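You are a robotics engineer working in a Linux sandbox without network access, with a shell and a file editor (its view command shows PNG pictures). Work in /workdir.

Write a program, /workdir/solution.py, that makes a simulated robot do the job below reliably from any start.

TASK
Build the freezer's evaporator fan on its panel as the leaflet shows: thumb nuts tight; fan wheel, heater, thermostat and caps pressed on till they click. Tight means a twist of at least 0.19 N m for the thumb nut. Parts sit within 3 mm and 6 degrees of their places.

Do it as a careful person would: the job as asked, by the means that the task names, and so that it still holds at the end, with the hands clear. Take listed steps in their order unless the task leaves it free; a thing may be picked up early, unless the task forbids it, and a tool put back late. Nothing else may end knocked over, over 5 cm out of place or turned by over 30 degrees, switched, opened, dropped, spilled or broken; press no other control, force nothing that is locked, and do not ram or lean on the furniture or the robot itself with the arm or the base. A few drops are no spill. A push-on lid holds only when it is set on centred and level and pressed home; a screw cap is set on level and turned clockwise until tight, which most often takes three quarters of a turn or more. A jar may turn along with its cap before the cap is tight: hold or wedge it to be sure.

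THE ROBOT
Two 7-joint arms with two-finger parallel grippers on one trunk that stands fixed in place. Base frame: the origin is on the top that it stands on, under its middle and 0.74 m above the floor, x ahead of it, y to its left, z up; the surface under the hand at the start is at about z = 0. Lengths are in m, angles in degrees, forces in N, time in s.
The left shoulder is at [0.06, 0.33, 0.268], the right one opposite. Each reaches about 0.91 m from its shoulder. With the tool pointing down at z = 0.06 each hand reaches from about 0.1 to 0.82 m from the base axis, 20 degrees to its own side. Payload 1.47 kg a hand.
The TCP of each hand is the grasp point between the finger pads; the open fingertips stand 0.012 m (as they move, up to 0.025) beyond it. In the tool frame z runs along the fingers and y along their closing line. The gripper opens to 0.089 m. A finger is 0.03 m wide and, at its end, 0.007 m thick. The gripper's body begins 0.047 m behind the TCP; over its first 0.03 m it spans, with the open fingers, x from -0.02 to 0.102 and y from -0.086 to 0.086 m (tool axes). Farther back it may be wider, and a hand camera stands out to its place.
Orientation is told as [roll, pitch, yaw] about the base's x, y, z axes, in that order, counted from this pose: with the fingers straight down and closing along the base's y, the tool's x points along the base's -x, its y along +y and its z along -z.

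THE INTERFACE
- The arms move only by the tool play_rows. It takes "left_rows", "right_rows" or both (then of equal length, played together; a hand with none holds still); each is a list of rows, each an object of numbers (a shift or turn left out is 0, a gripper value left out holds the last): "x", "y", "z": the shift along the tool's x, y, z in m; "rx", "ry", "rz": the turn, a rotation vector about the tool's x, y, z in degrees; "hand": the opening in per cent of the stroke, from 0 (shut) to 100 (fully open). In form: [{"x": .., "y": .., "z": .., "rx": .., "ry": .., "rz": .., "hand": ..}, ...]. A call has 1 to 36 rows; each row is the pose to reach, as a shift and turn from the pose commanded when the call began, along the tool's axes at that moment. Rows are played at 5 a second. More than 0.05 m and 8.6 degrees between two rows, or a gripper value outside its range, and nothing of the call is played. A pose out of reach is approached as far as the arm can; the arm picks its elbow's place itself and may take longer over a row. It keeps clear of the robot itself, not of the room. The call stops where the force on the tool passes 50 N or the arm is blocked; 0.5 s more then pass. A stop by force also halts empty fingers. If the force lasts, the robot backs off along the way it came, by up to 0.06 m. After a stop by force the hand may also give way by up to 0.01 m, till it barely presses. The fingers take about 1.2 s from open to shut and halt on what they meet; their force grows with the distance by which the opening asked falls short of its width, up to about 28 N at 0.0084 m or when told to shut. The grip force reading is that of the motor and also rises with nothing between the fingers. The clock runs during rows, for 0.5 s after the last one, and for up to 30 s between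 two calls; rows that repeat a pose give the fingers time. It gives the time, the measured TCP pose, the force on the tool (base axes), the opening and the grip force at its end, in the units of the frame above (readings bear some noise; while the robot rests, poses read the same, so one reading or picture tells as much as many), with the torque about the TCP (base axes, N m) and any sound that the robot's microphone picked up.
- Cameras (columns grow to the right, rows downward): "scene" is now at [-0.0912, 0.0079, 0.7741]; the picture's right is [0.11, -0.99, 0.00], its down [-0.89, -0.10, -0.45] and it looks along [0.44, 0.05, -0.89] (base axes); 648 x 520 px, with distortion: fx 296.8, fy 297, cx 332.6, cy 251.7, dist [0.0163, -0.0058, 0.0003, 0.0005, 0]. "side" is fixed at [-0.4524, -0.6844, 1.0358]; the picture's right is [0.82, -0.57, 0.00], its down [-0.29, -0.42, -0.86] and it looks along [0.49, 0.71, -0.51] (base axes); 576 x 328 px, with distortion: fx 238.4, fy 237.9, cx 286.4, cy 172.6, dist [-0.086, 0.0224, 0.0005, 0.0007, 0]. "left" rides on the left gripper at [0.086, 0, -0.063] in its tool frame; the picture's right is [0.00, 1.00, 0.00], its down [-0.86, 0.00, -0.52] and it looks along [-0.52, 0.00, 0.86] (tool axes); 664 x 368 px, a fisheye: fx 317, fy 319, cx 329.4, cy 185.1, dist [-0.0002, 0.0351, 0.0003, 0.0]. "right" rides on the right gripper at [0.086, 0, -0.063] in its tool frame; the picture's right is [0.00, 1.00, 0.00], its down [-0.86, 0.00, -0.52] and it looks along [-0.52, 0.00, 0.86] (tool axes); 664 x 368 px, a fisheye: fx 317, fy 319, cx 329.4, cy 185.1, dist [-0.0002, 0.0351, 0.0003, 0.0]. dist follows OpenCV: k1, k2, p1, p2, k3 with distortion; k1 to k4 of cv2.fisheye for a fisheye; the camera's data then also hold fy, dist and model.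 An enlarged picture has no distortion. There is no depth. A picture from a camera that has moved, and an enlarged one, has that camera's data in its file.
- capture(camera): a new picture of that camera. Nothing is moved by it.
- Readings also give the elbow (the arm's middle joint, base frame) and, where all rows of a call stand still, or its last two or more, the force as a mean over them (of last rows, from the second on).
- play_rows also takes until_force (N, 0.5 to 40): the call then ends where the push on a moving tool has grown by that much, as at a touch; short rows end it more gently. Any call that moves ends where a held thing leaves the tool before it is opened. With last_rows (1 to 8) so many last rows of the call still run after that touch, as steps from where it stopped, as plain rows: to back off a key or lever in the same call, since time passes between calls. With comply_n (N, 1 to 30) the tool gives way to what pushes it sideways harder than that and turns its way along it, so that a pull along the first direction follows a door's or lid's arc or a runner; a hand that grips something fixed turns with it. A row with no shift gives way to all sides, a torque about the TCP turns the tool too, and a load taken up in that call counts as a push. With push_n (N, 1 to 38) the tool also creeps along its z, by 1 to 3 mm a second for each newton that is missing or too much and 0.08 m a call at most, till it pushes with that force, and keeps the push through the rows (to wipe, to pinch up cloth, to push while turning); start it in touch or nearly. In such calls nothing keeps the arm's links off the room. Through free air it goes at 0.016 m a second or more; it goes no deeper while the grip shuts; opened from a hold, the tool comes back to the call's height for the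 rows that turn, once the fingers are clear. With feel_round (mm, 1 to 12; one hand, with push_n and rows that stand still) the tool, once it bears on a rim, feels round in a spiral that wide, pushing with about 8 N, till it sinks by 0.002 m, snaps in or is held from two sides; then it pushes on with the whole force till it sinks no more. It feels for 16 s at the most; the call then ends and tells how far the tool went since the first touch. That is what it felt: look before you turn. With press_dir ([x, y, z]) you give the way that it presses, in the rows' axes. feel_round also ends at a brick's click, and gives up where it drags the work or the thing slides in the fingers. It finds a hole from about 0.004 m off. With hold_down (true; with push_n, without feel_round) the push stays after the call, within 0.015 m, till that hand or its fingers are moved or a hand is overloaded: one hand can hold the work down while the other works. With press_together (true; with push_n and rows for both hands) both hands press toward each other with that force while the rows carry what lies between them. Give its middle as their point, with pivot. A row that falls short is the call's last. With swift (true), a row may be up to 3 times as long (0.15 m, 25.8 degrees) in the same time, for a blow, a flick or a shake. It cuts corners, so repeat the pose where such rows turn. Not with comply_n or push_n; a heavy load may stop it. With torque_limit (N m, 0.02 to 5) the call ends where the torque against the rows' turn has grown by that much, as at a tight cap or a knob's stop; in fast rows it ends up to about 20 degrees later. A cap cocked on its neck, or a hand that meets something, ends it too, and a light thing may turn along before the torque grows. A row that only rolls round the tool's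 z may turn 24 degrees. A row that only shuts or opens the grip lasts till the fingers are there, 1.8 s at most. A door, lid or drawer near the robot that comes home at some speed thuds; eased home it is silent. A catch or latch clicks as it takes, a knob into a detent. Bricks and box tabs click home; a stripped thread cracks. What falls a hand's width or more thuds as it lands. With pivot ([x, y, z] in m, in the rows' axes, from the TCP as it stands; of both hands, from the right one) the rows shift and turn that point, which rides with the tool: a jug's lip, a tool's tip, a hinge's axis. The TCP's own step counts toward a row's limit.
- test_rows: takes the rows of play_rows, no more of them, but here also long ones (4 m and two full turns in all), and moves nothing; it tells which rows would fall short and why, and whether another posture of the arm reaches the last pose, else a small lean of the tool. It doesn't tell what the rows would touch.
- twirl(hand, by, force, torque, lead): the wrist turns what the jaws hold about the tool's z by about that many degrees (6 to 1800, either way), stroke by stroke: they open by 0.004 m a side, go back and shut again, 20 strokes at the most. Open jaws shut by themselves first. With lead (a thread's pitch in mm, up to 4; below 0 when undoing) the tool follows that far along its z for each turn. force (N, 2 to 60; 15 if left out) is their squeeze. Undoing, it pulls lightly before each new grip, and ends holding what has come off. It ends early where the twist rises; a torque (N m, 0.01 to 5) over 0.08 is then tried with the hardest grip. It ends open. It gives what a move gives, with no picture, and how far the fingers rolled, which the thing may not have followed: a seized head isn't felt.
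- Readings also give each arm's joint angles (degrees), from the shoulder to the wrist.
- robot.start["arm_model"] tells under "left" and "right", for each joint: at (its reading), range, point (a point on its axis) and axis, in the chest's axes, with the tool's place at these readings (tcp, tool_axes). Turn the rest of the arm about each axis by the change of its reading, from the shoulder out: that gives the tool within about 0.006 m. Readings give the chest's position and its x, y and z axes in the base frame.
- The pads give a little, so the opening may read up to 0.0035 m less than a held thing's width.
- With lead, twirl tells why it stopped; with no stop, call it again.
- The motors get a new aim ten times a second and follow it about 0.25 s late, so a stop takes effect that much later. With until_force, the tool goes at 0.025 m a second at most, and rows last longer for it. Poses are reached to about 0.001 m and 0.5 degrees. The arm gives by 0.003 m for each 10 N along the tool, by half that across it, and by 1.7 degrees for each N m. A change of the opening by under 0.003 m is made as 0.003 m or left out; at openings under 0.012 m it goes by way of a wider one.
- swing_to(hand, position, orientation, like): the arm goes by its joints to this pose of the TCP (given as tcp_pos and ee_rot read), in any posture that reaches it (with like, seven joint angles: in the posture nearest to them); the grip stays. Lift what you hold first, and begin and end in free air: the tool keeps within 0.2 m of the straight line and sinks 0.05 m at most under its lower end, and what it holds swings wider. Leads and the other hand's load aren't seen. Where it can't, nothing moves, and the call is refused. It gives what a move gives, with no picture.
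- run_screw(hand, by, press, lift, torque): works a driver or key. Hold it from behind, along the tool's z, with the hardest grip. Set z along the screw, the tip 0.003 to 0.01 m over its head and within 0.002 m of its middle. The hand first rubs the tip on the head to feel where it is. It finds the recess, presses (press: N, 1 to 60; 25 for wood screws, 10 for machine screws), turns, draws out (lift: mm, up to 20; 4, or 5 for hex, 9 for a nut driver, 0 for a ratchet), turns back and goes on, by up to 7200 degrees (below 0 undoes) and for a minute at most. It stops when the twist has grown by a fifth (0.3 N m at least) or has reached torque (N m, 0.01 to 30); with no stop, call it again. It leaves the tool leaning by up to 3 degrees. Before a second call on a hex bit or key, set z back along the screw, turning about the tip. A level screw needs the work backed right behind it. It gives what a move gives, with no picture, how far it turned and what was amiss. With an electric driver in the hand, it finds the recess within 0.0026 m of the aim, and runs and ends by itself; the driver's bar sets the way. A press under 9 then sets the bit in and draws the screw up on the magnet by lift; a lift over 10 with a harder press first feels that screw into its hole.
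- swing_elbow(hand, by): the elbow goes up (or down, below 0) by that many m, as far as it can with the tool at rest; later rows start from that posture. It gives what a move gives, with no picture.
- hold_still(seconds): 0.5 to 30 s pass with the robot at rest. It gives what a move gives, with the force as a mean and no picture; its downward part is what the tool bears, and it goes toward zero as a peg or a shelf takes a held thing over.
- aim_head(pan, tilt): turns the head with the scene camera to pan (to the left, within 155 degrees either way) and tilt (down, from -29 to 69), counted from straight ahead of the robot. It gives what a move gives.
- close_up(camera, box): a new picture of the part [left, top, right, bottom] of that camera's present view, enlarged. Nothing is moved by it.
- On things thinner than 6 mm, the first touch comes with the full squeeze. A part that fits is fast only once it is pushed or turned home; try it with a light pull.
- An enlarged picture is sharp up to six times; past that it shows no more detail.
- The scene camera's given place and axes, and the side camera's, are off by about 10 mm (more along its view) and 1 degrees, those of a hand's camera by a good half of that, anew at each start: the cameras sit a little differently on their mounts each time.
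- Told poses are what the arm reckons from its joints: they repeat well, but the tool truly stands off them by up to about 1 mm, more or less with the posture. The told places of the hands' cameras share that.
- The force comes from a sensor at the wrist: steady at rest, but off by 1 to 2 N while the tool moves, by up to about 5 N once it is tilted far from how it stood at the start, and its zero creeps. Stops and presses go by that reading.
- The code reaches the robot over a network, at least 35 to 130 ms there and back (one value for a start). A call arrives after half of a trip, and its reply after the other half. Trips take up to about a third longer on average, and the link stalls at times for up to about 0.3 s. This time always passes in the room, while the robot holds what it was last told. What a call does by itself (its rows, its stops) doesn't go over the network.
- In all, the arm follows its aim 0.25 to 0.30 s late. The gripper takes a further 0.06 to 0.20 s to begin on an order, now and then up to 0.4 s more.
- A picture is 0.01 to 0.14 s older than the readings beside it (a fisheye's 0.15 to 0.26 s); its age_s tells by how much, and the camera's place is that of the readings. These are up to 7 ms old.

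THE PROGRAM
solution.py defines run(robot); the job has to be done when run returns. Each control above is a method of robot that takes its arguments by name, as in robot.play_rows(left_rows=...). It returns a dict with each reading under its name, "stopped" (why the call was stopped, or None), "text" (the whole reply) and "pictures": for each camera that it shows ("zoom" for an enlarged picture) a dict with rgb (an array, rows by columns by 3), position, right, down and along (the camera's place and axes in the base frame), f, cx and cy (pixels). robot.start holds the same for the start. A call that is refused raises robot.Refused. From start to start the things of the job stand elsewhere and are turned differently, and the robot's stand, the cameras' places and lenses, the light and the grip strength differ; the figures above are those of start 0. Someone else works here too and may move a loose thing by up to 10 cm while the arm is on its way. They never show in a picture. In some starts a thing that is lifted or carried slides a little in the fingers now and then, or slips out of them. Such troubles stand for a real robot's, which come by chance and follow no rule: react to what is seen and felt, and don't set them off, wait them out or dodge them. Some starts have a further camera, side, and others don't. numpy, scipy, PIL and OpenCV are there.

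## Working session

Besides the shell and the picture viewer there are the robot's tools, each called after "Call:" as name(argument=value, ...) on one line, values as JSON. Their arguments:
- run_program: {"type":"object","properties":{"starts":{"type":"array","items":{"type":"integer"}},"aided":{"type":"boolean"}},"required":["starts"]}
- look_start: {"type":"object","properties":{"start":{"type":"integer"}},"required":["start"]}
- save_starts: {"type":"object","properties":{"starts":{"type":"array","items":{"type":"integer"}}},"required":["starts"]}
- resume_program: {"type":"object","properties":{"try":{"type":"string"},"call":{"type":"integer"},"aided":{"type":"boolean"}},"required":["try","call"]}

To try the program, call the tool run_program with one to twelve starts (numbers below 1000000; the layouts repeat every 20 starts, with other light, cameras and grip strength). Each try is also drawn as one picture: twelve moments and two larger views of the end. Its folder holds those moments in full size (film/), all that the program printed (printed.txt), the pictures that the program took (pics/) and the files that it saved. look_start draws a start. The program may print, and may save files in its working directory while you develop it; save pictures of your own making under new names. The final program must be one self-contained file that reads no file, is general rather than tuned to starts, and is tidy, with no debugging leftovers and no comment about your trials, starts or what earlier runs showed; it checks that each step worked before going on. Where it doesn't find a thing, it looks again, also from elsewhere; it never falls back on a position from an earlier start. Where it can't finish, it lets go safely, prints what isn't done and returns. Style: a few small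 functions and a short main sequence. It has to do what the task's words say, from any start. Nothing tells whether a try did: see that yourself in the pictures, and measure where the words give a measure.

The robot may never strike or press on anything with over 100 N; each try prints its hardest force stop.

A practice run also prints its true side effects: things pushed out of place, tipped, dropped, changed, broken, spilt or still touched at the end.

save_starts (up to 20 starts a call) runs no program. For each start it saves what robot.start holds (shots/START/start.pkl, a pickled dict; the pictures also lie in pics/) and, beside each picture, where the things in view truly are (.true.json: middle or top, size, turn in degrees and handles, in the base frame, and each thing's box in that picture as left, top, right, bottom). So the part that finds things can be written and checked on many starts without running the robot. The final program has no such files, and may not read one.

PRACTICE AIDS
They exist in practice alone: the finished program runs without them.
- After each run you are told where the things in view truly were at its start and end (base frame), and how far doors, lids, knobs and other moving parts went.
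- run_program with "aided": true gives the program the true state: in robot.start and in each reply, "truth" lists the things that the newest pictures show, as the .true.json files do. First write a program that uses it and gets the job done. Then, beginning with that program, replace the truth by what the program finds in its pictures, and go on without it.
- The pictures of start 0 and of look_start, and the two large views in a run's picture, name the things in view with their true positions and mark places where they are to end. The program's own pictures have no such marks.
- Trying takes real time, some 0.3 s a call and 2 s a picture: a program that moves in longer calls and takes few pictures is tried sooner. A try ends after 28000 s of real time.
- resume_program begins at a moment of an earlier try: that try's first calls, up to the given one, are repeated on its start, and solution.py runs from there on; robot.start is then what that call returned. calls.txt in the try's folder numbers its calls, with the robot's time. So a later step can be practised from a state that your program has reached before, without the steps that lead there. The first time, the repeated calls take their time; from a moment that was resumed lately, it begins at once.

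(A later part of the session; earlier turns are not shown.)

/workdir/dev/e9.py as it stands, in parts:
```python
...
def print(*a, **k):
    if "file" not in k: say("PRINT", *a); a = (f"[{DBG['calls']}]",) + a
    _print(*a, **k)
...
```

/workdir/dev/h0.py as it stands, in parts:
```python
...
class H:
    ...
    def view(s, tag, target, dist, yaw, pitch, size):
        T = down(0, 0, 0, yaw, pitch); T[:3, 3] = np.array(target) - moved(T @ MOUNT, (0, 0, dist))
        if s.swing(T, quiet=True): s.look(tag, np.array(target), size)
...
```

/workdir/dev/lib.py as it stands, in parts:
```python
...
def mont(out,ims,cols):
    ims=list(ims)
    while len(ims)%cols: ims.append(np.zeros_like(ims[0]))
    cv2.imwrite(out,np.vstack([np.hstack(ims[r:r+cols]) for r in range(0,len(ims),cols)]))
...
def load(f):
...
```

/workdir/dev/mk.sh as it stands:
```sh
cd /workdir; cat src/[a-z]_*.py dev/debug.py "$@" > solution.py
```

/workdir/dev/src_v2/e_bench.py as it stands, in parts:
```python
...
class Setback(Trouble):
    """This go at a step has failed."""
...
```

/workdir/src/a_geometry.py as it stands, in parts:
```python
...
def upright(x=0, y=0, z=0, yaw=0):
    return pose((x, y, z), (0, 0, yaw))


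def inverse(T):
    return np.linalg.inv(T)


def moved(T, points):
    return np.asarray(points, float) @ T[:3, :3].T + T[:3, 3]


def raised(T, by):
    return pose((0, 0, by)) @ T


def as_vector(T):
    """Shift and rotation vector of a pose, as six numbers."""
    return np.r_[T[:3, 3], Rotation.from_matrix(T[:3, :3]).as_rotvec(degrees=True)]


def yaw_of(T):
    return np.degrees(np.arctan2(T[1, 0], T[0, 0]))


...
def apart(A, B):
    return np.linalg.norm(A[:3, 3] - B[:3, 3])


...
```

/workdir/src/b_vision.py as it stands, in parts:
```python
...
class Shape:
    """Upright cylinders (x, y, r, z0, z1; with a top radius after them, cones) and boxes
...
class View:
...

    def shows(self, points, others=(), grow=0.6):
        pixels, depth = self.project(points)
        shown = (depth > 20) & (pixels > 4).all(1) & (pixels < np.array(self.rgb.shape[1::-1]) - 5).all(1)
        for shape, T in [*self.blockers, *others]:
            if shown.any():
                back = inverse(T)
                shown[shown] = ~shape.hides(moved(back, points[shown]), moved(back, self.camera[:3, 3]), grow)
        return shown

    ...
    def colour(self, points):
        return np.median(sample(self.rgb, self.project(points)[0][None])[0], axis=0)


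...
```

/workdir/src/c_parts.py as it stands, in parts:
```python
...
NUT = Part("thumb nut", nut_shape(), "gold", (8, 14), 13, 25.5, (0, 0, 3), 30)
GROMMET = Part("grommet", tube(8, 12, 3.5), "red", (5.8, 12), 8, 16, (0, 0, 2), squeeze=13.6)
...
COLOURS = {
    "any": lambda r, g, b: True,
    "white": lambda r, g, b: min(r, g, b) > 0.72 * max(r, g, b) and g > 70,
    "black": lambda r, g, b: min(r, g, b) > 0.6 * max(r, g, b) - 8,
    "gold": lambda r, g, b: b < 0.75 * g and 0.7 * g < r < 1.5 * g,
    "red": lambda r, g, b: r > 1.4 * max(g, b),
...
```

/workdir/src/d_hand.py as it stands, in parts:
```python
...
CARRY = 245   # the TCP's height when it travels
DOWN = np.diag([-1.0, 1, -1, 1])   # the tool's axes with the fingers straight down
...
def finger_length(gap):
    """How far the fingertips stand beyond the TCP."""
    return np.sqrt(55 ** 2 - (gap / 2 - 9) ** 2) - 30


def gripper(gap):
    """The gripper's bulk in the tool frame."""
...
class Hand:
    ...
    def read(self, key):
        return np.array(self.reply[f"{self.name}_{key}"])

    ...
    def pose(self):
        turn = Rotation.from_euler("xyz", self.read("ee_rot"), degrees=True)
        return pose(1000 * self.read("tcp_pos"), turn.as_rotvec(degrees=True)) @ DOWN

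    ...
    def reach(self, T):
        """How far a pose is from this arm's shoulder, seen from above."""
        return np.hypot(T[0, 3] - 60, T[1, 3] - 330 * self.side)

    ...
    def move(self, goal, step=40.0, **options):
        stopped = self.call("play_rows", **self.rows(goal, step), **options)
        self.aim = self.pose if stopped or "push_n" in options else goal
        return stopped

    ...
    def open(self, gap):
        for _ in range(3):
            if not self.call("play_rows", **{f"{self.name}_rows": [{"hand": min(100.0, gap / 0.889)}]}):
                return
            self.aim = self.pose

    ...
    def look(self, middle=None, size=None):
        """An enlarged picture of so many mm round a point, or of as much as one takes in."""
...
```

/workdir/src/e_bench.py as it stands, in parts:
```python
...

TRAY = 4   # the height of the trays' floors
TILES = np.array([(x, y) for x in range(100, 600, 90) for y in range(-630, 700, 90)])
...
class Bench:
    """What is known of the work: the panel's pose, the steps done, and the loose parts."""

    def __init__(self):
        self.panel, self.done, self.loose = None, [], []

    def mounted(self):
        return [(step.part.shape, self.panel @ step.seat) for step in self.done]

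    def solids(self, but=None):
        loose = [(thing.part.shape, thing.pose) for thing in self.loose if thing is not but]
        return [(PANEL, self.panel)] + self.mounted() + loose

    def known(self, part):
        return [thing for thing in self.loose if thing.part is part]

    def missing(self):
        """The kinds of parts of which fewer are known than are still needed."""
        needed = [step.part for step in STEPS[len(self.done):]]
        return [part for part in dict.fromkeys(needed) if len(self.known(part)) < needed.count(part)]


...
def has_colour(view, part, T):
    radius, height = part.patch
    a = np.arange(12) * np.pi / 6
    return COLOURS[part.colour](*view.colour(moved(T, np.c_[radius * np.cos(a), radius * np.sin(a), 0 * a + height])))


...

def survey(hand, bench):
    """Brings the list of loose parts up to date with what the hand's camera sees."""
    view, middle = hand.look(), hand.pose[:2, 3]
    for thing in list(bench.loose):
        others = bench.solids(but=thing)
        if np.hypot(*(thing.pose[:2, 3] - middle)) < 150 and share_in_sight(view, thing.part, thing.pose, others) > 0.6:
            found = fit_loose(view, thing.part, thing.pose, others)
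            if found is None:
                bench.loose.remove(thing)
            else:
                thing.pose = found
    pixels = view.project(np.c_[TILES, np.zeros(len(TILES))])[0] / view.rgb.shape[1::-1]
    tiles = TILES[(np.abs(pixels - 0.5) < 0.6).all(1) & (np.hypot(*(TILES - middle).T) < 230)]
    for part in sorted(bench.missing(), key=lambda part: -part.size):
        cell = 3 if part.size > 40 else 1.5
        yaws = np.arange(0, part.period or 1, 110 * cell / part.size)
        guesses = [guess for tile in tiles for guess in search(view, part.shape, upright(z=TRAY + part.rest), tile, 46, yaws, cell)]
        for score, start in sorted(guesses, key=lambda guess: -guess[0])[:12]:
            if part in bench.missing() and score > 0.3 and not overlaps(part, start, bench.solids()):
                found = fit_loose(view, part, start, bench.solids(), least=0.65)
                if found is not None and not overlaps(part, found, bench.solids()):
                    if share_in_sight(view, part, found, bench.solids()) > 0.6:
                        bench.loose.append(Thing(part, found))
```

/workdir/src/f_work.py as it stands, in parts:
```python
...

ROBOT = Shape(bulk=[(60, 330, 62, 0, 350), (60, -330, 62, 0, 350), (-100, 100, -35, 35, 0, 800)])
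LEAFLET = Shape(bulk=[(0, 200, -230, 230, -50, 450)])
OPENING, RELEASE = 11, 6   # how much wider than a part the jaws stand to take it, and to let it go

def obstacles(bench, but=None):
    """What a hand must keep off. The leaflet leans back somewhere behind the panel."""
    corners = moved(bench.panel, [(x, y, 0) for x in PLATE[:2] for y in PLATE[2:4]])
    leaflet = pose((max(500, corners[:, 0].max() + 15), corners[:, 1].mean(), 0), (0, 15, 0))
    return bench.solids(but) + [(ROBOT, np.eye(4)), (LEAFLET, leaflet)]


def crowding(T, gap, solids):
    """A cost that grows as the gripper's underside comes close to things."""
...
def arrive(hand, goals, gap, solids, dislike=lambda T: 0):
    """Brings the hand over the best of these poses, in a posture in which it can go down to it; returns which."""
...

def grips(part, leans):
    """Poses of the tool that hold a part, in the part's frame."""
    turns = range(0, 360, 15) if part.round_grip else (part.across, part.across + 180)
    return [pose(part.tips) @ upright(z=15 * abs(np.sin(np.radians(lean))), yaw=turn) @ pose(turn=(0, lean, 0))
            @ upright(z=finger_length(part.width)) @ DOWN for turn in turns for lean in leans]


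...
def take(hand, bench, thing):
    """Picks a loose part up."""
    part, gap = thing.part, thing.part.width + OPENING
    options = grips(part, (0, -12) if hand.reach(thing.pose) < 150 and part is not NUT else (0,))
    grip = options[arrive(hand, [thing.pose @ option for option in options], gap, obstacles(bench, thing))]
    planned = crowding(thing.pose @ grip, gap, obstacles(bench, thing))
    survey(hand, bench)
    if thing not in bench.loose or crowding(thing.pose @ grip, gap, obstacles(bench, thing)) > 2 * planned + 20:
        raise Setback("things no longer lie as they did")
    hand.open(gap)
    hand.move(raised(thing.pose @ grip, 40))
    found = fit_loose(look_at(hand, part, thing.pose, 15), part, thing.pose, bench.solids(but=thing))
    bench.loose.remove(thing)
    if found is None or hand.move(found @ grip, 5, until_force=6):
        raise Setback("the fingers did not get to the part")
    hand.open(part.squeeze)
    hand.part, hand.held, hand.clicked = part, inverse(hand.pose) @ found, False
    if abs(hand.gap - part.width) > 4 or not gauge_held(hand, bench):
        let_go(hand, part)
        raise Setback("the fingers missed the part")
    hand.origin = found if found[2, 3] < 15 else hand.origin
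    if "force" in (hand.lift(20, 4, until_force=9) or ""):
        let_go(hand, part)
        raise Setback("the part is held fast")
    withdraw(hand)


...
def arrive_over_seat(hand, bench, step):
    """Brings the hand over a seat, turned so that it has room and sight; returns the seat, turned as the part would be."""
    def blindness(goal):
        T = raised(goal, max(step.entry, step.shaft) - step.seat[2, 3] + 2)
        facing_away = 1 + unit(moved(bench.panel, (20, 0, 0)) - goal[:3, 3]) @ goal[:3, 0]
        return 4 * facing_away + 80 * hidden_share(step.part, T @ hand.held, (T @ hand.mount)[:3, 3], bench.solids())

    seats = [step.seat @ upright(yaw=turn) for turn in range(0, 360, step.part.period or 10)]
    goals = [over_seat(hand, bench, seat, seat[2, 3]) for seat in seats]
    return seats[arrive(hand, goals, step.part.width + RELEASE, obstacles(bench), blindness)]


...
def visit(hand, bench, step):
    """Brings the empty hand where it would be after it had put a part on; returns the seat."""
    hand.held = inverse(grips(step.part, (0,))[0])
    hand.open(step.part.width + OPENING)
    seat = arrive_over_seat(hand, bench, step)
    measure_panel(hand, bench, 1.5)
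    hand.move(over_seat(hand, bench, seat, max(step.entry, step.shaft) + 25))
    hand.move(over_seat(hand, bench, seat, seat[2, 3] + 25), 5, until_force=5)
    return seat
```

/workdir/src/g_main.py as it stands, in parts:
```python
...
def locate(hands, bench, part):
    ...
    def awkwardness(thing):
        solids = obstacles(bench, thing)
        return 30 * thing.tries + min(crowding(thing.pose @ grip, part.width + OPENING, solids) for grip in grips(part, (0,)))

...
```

View /workdir/viz/a.jpg

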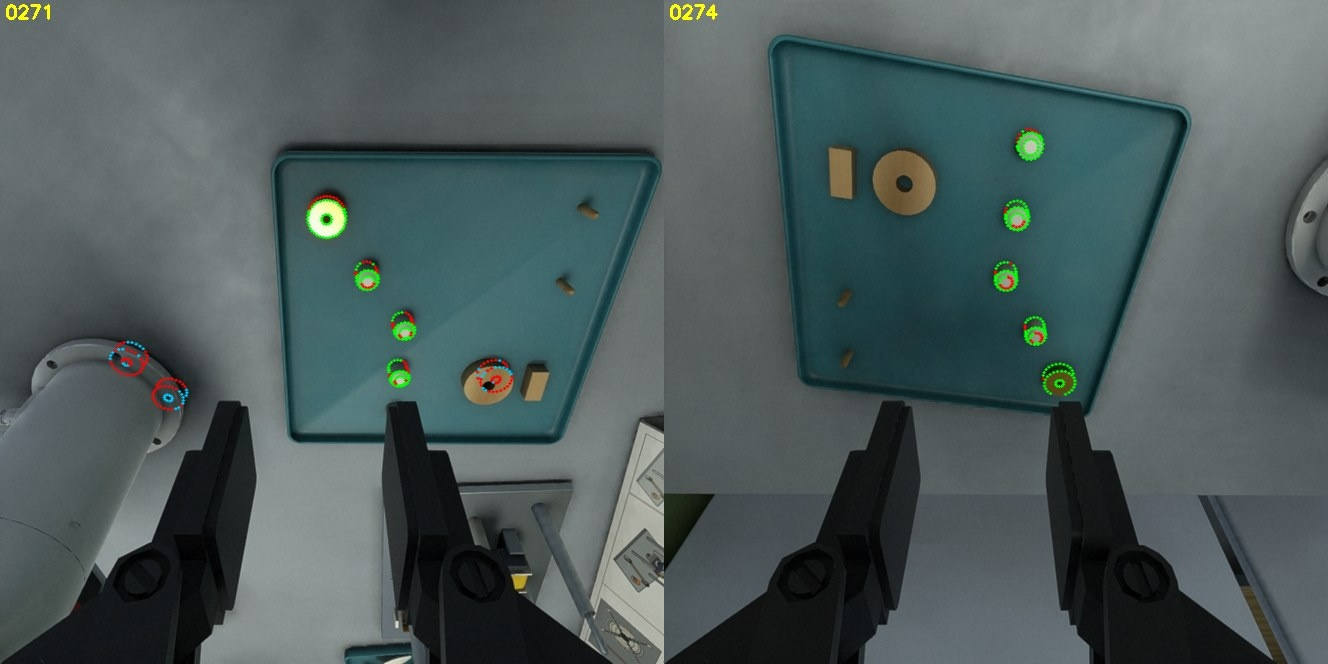

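```bash
cd /workdir; cp -r src dev/src_v3; python3 - <<'E'
exec(open('dev/lib.py').read())
import re
fs=[]
for r in sorted(glob.glob('runs/02[78]_*')):
    L=[l for l in open(r+'/log.txt') if 'NEW' in l]
    calls=sorted({int(re.match(r'\[(\d+)',l)[1]) for l in L})
    fs+= [f'{r}/v{c:04d}.pkl' for c in calls[:2]]
print(len(fs))
def hulls(v):
    r,g,b=cv2.GaussianBlur(v.rgb,(0,0),1.2).transpose(2,0,1)
    teal=(np.minimum(g,b)>1.35*r+3)&(b<1.35*g)&(g<1.35*b)
    teal=cv2.morphologyEx(teal.astype(np.uint8),cv2.MORPH_OPEN,np.ones((5,5),np.uint8))
    out=[]
    for c in cv2.findContours(teal,cv2.RETR_EXTERNAL,cv2.CHAIN_APPROX_SIMPLE)[0]:
        if cv2.contourArea(c)>3000: out.append(cv2.approxPolyDP(cv2.convexHull(c),2,True)[:,0])
    return out
ims=[]
for f in fs:
    v=load(f); im=np.ascontiguousarray(v.rgb[...,::-1].astype(np.uint8)); s=''
    for h in hulls(v):
        cv2.polylines(im,[h],True,(0,0,255),2)
        d=np.c_[h,np.ones(len(h))]@np.linalg.inv(v.lens).T@v.camera[:3,:3].T; P=v.camera[:3,3]+d*((14-v.camera[2,3])/d[:,2:])
        s+=str(np.round(cv2.minAreaRect(P[:,:2].astype(np.float32))[1]))+str(len(h))+' '
    print(f[5:],s); ims.append(cv2.resize(im,(280,280),interpolation=cv2.INTER_AREA))
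mont('viz/a.jpg',ims[:25],5)
E
```

```text
28
027_start0/v0013.pkl [306. 267.]11 
027_start0/v0024.pkl [248. 246.]12 
027_start1/v0013.pkl [267. 308.]12 
027_start1/v0024.pkl [250. 250.]14 
027_start2/v0013.pkl [268. 309.]12 
027_start2/v0024.pkl [248. 248.]9 
027_start4/v0013.pkl [268. 309.]14 
027_start4/v0024.pkl [248. 248.]12 
027_start6/v0013.pkl [267. 309.]13 
027_start6/v0024.pkl [248. 248.]13 
027_start7/v0013.pkl [268. 307.]12 
027_start7/v0024.pkl [249. 246.]12 
028_start10/v0013.pkl [267. 308.]12 
028_start10/v0024.pkl [248. 248.]10 
028_start11/v0013.pkl [307. 267.]13 
028_start11/v0024.pkl [248. 248.]12 
028_start12/v0013.pkl [269. 309.]14 
028_start12/v0024.pkl [249. 248.]13 
028_start2/v0013.pkl [267. 308.]12 
028_start2/v0024.pkl [248. 249.]11 
028_start6/v0013.pkl [268. 308.]13 
028_start6/v0024.pkl [248. 248.]13 
028_start7/v0013.pkl [268. 308.]13 
028_start7/v0024.pkl [248. 247.]13 
028_start8/v0013.pkl [308. 266.]12 
028_start8/v0024.pkl [248. 248.]13 
028_start9/v0013.pkl [267. 308.]13 
028_start9/v0024.pkl [247. 247.]12 
```

View /workdir/viz/a.jpg

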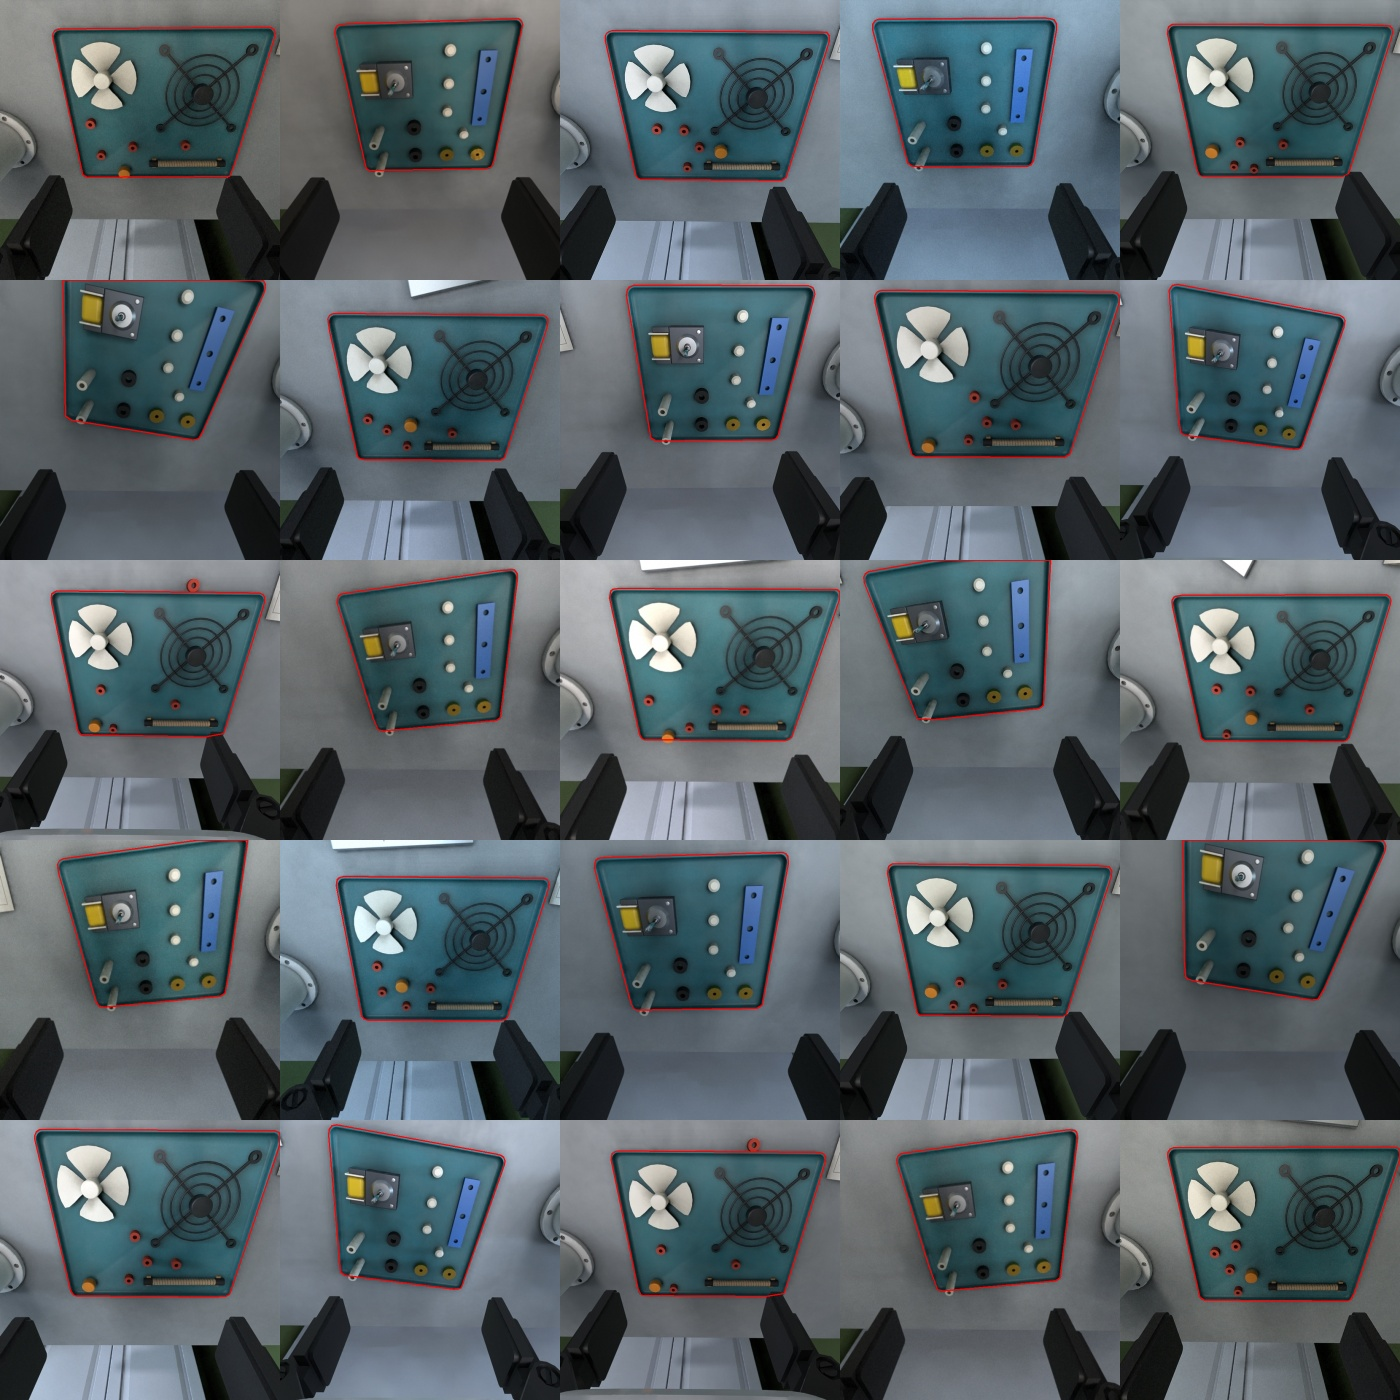

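```bash
cd /workdir; python3 - <<'E'
import re
def sub(f,a,b,n=1):
    s=open(f).read(); assert s.count(a)>=1,(f,a); assert n!=1 or s.count(a)==1,(f,a,s.count(a)); open(f,'w').write(s.replace(a,b))
sub('src/b_vision.py','''    def shows(self, points''','''    def on_level(self, pixels, z):
        """The points at this height that these pixels show."""
        rays = np.c_[pixels, np.ones(len(pixels))] @ (self.camera[:3, :3] @ inverse(self.lens)).T
        return self.camera[:3, 3] + rays * (z - self.camera[2, 3]) / np.minimum(rays[:, 2:], -0.01)

    def shows(self, points''')
sub('src/e_bench.py','''TRAY = 4   # the height of the trays' floors''','''TRAY, RIM = 4, 14   # the heights of the trays' floors and rims''')
sub('src/e_bench.py','''    """What is known of the work: the panel's pose, the steps done, and the loose parts."""

    def __init__(self):
        self.panel, self.done, self.loose = None, [], []
''','''    """What is known of the work: the panel's pose, the steps done, the loose parts, the tray on
    each side (half its length and width, and its pose), and tool poses at which the fingers were blocked."""

    def __init__(self):
        self.panel, self.done, self.loose, self.trays, self.bumps = None, [], [], {}, []
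''')
sub('src/e_bench.py','''    return COLOURS[part.colour](*view.colour(moved(T, np.c_[radius * np.cos(a), radius * np.sin(a), 0 * a + height])))''',
'''    colour = view.colour(moved(T, np.c_[radius * np.cos(a), radius * np.sin(a), 0 * a + height]))
    glares = colour.max() > 240 and part.colour in ("gold", "orange")
    return COLOURS[part.colour](*colour) or glares and colour[2] < 0.93 * colour[0]''')
sub('src/e_bench.py','''def survey(hand, bench):''','''def find_trays(view, bench):
    """Notes where the teal trays are, unless the picture shows less of one than is known."""
    r, g, b = cv2.GaussianBlur(view.rgb, (0, 0), 1.2).transpose(2, 0, 1)
    teal = (np.minimum(g, b) > 1.35 * r + 3) & (b < 1.35 * g) & (g < 1.35 * b)
    teal = cv2.morphologyEx(teal.astype(np.uint8), cv2.MORPH_OPEN, np.ones((5, 5), np.uint8))
    for outline in cv2.findContours(teal, cv2.RETR_EXTERNAL, cv2.CHAIN_APPROX_SIMPLE)[0]:
        (x, y), (length, width), yaw = cv2.minAreaRect(view.on_level(outline[:, 0], RIM)[:, :2].astype(np.float32))
        a, b, _ = bench.trays.get(y > 0, (80, 80, None))
        if 3.9 * a * b < length * width and max(length, width) < 340:
            bench.trays[y > 0] = (length / 2, width / 2, upright(x, y, 0, yaw))


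def survey(hand, bench):''')
sub('src/e_bench.py','''    view, middle = hand.look(), hand.pose[:2, 3]
''','''    view, middle = hand.look(), hand.pose[:2, 3]
    if apart(hand.pose, upright(*middle, CARRY)) < 10 and abs(middle[1]) > 150:
        find_trays(view, bench)
'''.replace('''    if apart(hand.pose, upright(*middle, CARRY)) < 10 and abs(middle[1]) > 150:
        find_trays''','''    find_trays'''))
sub('src/f_work.py','''ROBOT = Shape(bulk=[(60, 330, 62, 0, 350), (60, -330, 62, 0, 350), (-100, 100, -35, 35, 0, 800)])''',
'''ROBOT = Shape(bulk=[(60, 330, 62, 0, 350), (60, -330, 62, 0, 350), (0, 0, 55, 0, 80), (0, 0, 84, 80, 108), (0, 0, 35, 108, 800)])''')
sub('src/f_work.py','OPENING, RELEASE = 11, 6','OPENING, RELEASE = 9, 6')
sub('src/f_work.py','''    return bench.solids(but) + [(ROBOT, np.eye(4)), (LEAFLET, leaflet)]''',
'''    rims = [(Shape(bulk=[(-a, a, -b, 7 - b, 0, RIM), (-a, a, b - 7, b, 0, RIM), (-a, 7 - a, -b, b, 0, RIM), (a - 7, a, -b, b, 0, RIM)]), T)
            for a, b, T in bench.trays.values()]
    bumps = [(Shape(bulk=gripper(gap)[0:10:5]), raised(T, -10)) for gap, T in bench.bumps]
    return bench.solids(but) + rims + bumps + [(ROBOT, np.eye(4)), (LEAFLET, leaflet)]''')
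sub('src/f_work.py','''def grips(part, leans):
    """Poses of the tool that hold a part, in the part's frame."""
    turns = range(0, 360, 15) if part.round_grip else (part.across, part.across + 180)
    return [pose(part.tips) @ upright(z=15 * abs(np.sin(np.radians(lean))), yaw=turn) @ pose(turn=(0, lean, 0))
            @ upright(z=finger_length(part.width)) @ DOWN for turn in turns for lean in leans]''',
'''def grips(part, leans=(0,), shifts=(0,)):
    """Poses of the tool that hold a part, in the part's frame; shifted ones hold it nearer the fingers' edge."""
    turns = range(0, 360, 15) if part.round_grip else (part.across, part.across + 180)
    return [pose(part.tips) @ upright(z=15 * abs(np.sin(np.radians(lean))), yaw=turn) @ pose((shift, 0, 0), (0, lean, 0))
            @ upright(z=finger_length(part.width)) @ DOWN for turn in turns for lean in leans for shift in shifts]''')
sub('src/f_work.py','''    options = grips(part, (0, -12) if hand.reach(thing.pose) < 150 and part is not NUT else (0,))
    grip = options[arrive(hand, [thing.pose @ option for option in options], gap, obstacles(bench, thing))]
''','''    options = grips(part, (0, -12) if hand.reach(thing.pose) < 150 and part is not NUT else (0,), (0, -5, 5, -10, 10))
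    off_centre = lambda T: 0.5 * moved(inverse(T) @ thing.pose, part.tips)[0] ** 2
    grip = options[arrive(hand, [thing.pose @ option for option in options], gap, obstacles(bench, thing), off_centre)]
''')
sub('src/f_work.py','''    if found is None or hand.move(found @ grip, 5, until_force=6):
        raise Setback("the fingers did not get to the part")''','''    if found is None:
        raise Setback("the part is not where it was")
    if hand.move(found @ grip, 5, until_force=6):
        bench.bumps.append((gap, hand.pose))
        raise Setback("the fingers did not get to the part")''')
sub('src/f_work.py','''(T @ hand.mount)[:3, 3], bench.solids())''','''(T @ hand.mount)[:3, 3], solids)''')
sub('src/f_work.py','''    seats = [step.seat @ upright(yaw=turn) for turn in range(0, 360, step.part.period or 10)]
''','''    solids = obstacles(bench)
    seats = [step.seat @ upright(yaw=turn) for turn in range(0, 360, step.part.period or 10)]
''')
sub('src/f_work.py','step.part.width + RELEASE, obstacles(bench), blindness)','step.part.width + RELEASE, solids, blindness)')
sub('src/f_work.py','grips(step.part, (0,))[0]','grips(step.part)[0]')
sub('src/g_main.py','grips(part, (0,))','grips(part)')
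E
python3 - <<'E'
exec(open('/workdir/dev/lib.py').read())
os.chdir('/workdir')
v=load('runs/028_start8/v0271.pkl')
for t in load('runs/028_start8/v0277.pkl').bench.known(NUT):
    r,h=NUT.patch; a=np.arange(12)*np.pi/6
    print(v.colour(moved(t.pose,np.c_[r*np.cos(a),r*np.sin(a),0*a+h])), has_colour(v,NUT,t.pose))
for f,p in (('runs/028_start7/v0464.pkl',(406.4,-138,0)),('runs/028_start7/v0449.pkl',(278.4,-397,4)),('runs/028_start11/v0457.pkl',(259.7,-399,4))):
    v=load(f); b=v.bench; b.trays={}; b.bumps=[]
    find_trays(load(f[:-9]+'v0013.pkl'),b); print([(round(a),round(c),as_vector(T)) for a,c,T in b.trays.values()])
    find_trays(v,b); print([(round(a),round(c),as_vector(T)) for a,c,T in b.trays.values()])
    th=min(b.loose,key=lambda t:apart(t.pose,pose(p))); th.pose=pose(p)
    t0=time.time(); S=obstacles(b,th); G=grips(GROMMET,(0,),(0,-5,5,-10,10))
    c=[(round(crowding(th.pose@g,25,S)),round(0.5*moved(inverse(g),GROMMET.tips)[0]**2),round(yaw_of(g@DOWN))) for g in G]
    print(sorted(c,key=lambda c:c[0]+c[1])[:8],time.time()-t0)
E
```

```text
[245.6  251.96 196.78] True
[(134, 154, array([ 358.68, -281.91,    0.  ,    0.  ,    0.  ,   89.42]))]
[(134, 154, array([ 358.68, -281.91,    0.  ,    0.  ,    0.  ,   89.42])), (70, 130, array([346.03, 349.62,   0.  ,   0.  ,   0.  ,   6.86]))]
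[(8, 50, 90), (8, 50, -90), (103, 12, 90), (103, 12, -90), (208, 50, 75), (208, 50, -105), (286, 0, 0), (286, 0, 15)] 1.747786283493042
[(134, 154, array([ 358.68, -281.91,    0.  ,    0.  ,    0.  ,   89.42]))]
[(135, 155, array([ 358.91, -284.43,    0.  ,    0.  ,    0.  ,   89.29]))]
[(15, 12, 90), (15, 12, -90), (1, 50, 90), (1, 50, -90), (20, 50, 75), (20, 50, -105), (25, 50, 105), (25, 50, -75)] 1.7049612998962402
[(154, 134, array([ 357.84, -280.57,    0.  ,    0.  ,    0.  ,    0.16]))]
[(154, 135, array([ 356.83, -283.07,    0.  ,    0.  ,    0.  ,    0.38]))]
[(31, 12, 90), (31, 12, -90), (3, 50, 90), (3, 50, -90), (33, 50, 105), (33, 50, -75), (38, 50, 75), (38, 50, -105)] 1.5396792888641357
```

```bash
cd /workdir; cat > dev/ed.py <<'E'
def sub(f,a,b,n=1):
    f='/workdir/'+f; s=open(f).read(); assert s.count(a)>=1,(f,a); assert n!=1 or s.count(a)==1,(f,a,s.count(a)); open(f,'w').write(s.replace(a,b))
E
python3 - <<'E'
exec(open('dev/ed.py').read())
sub('src/e_bench.py','if 3.9 * a * b < length * width and','if 4.2 * a * b < length * width and')
sub('src/e_bench.py','"""Notes where the teal trays are, unless the picture shows less of one than is known."""','"""Notes where a teal tray is, if the picture shows more of it than is known."""')
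E
sh dev/mk.sh dev/e9.py; python3 -c "import ast;ast.parse(open('solution.py').read())"
```

```text
(no output)
```

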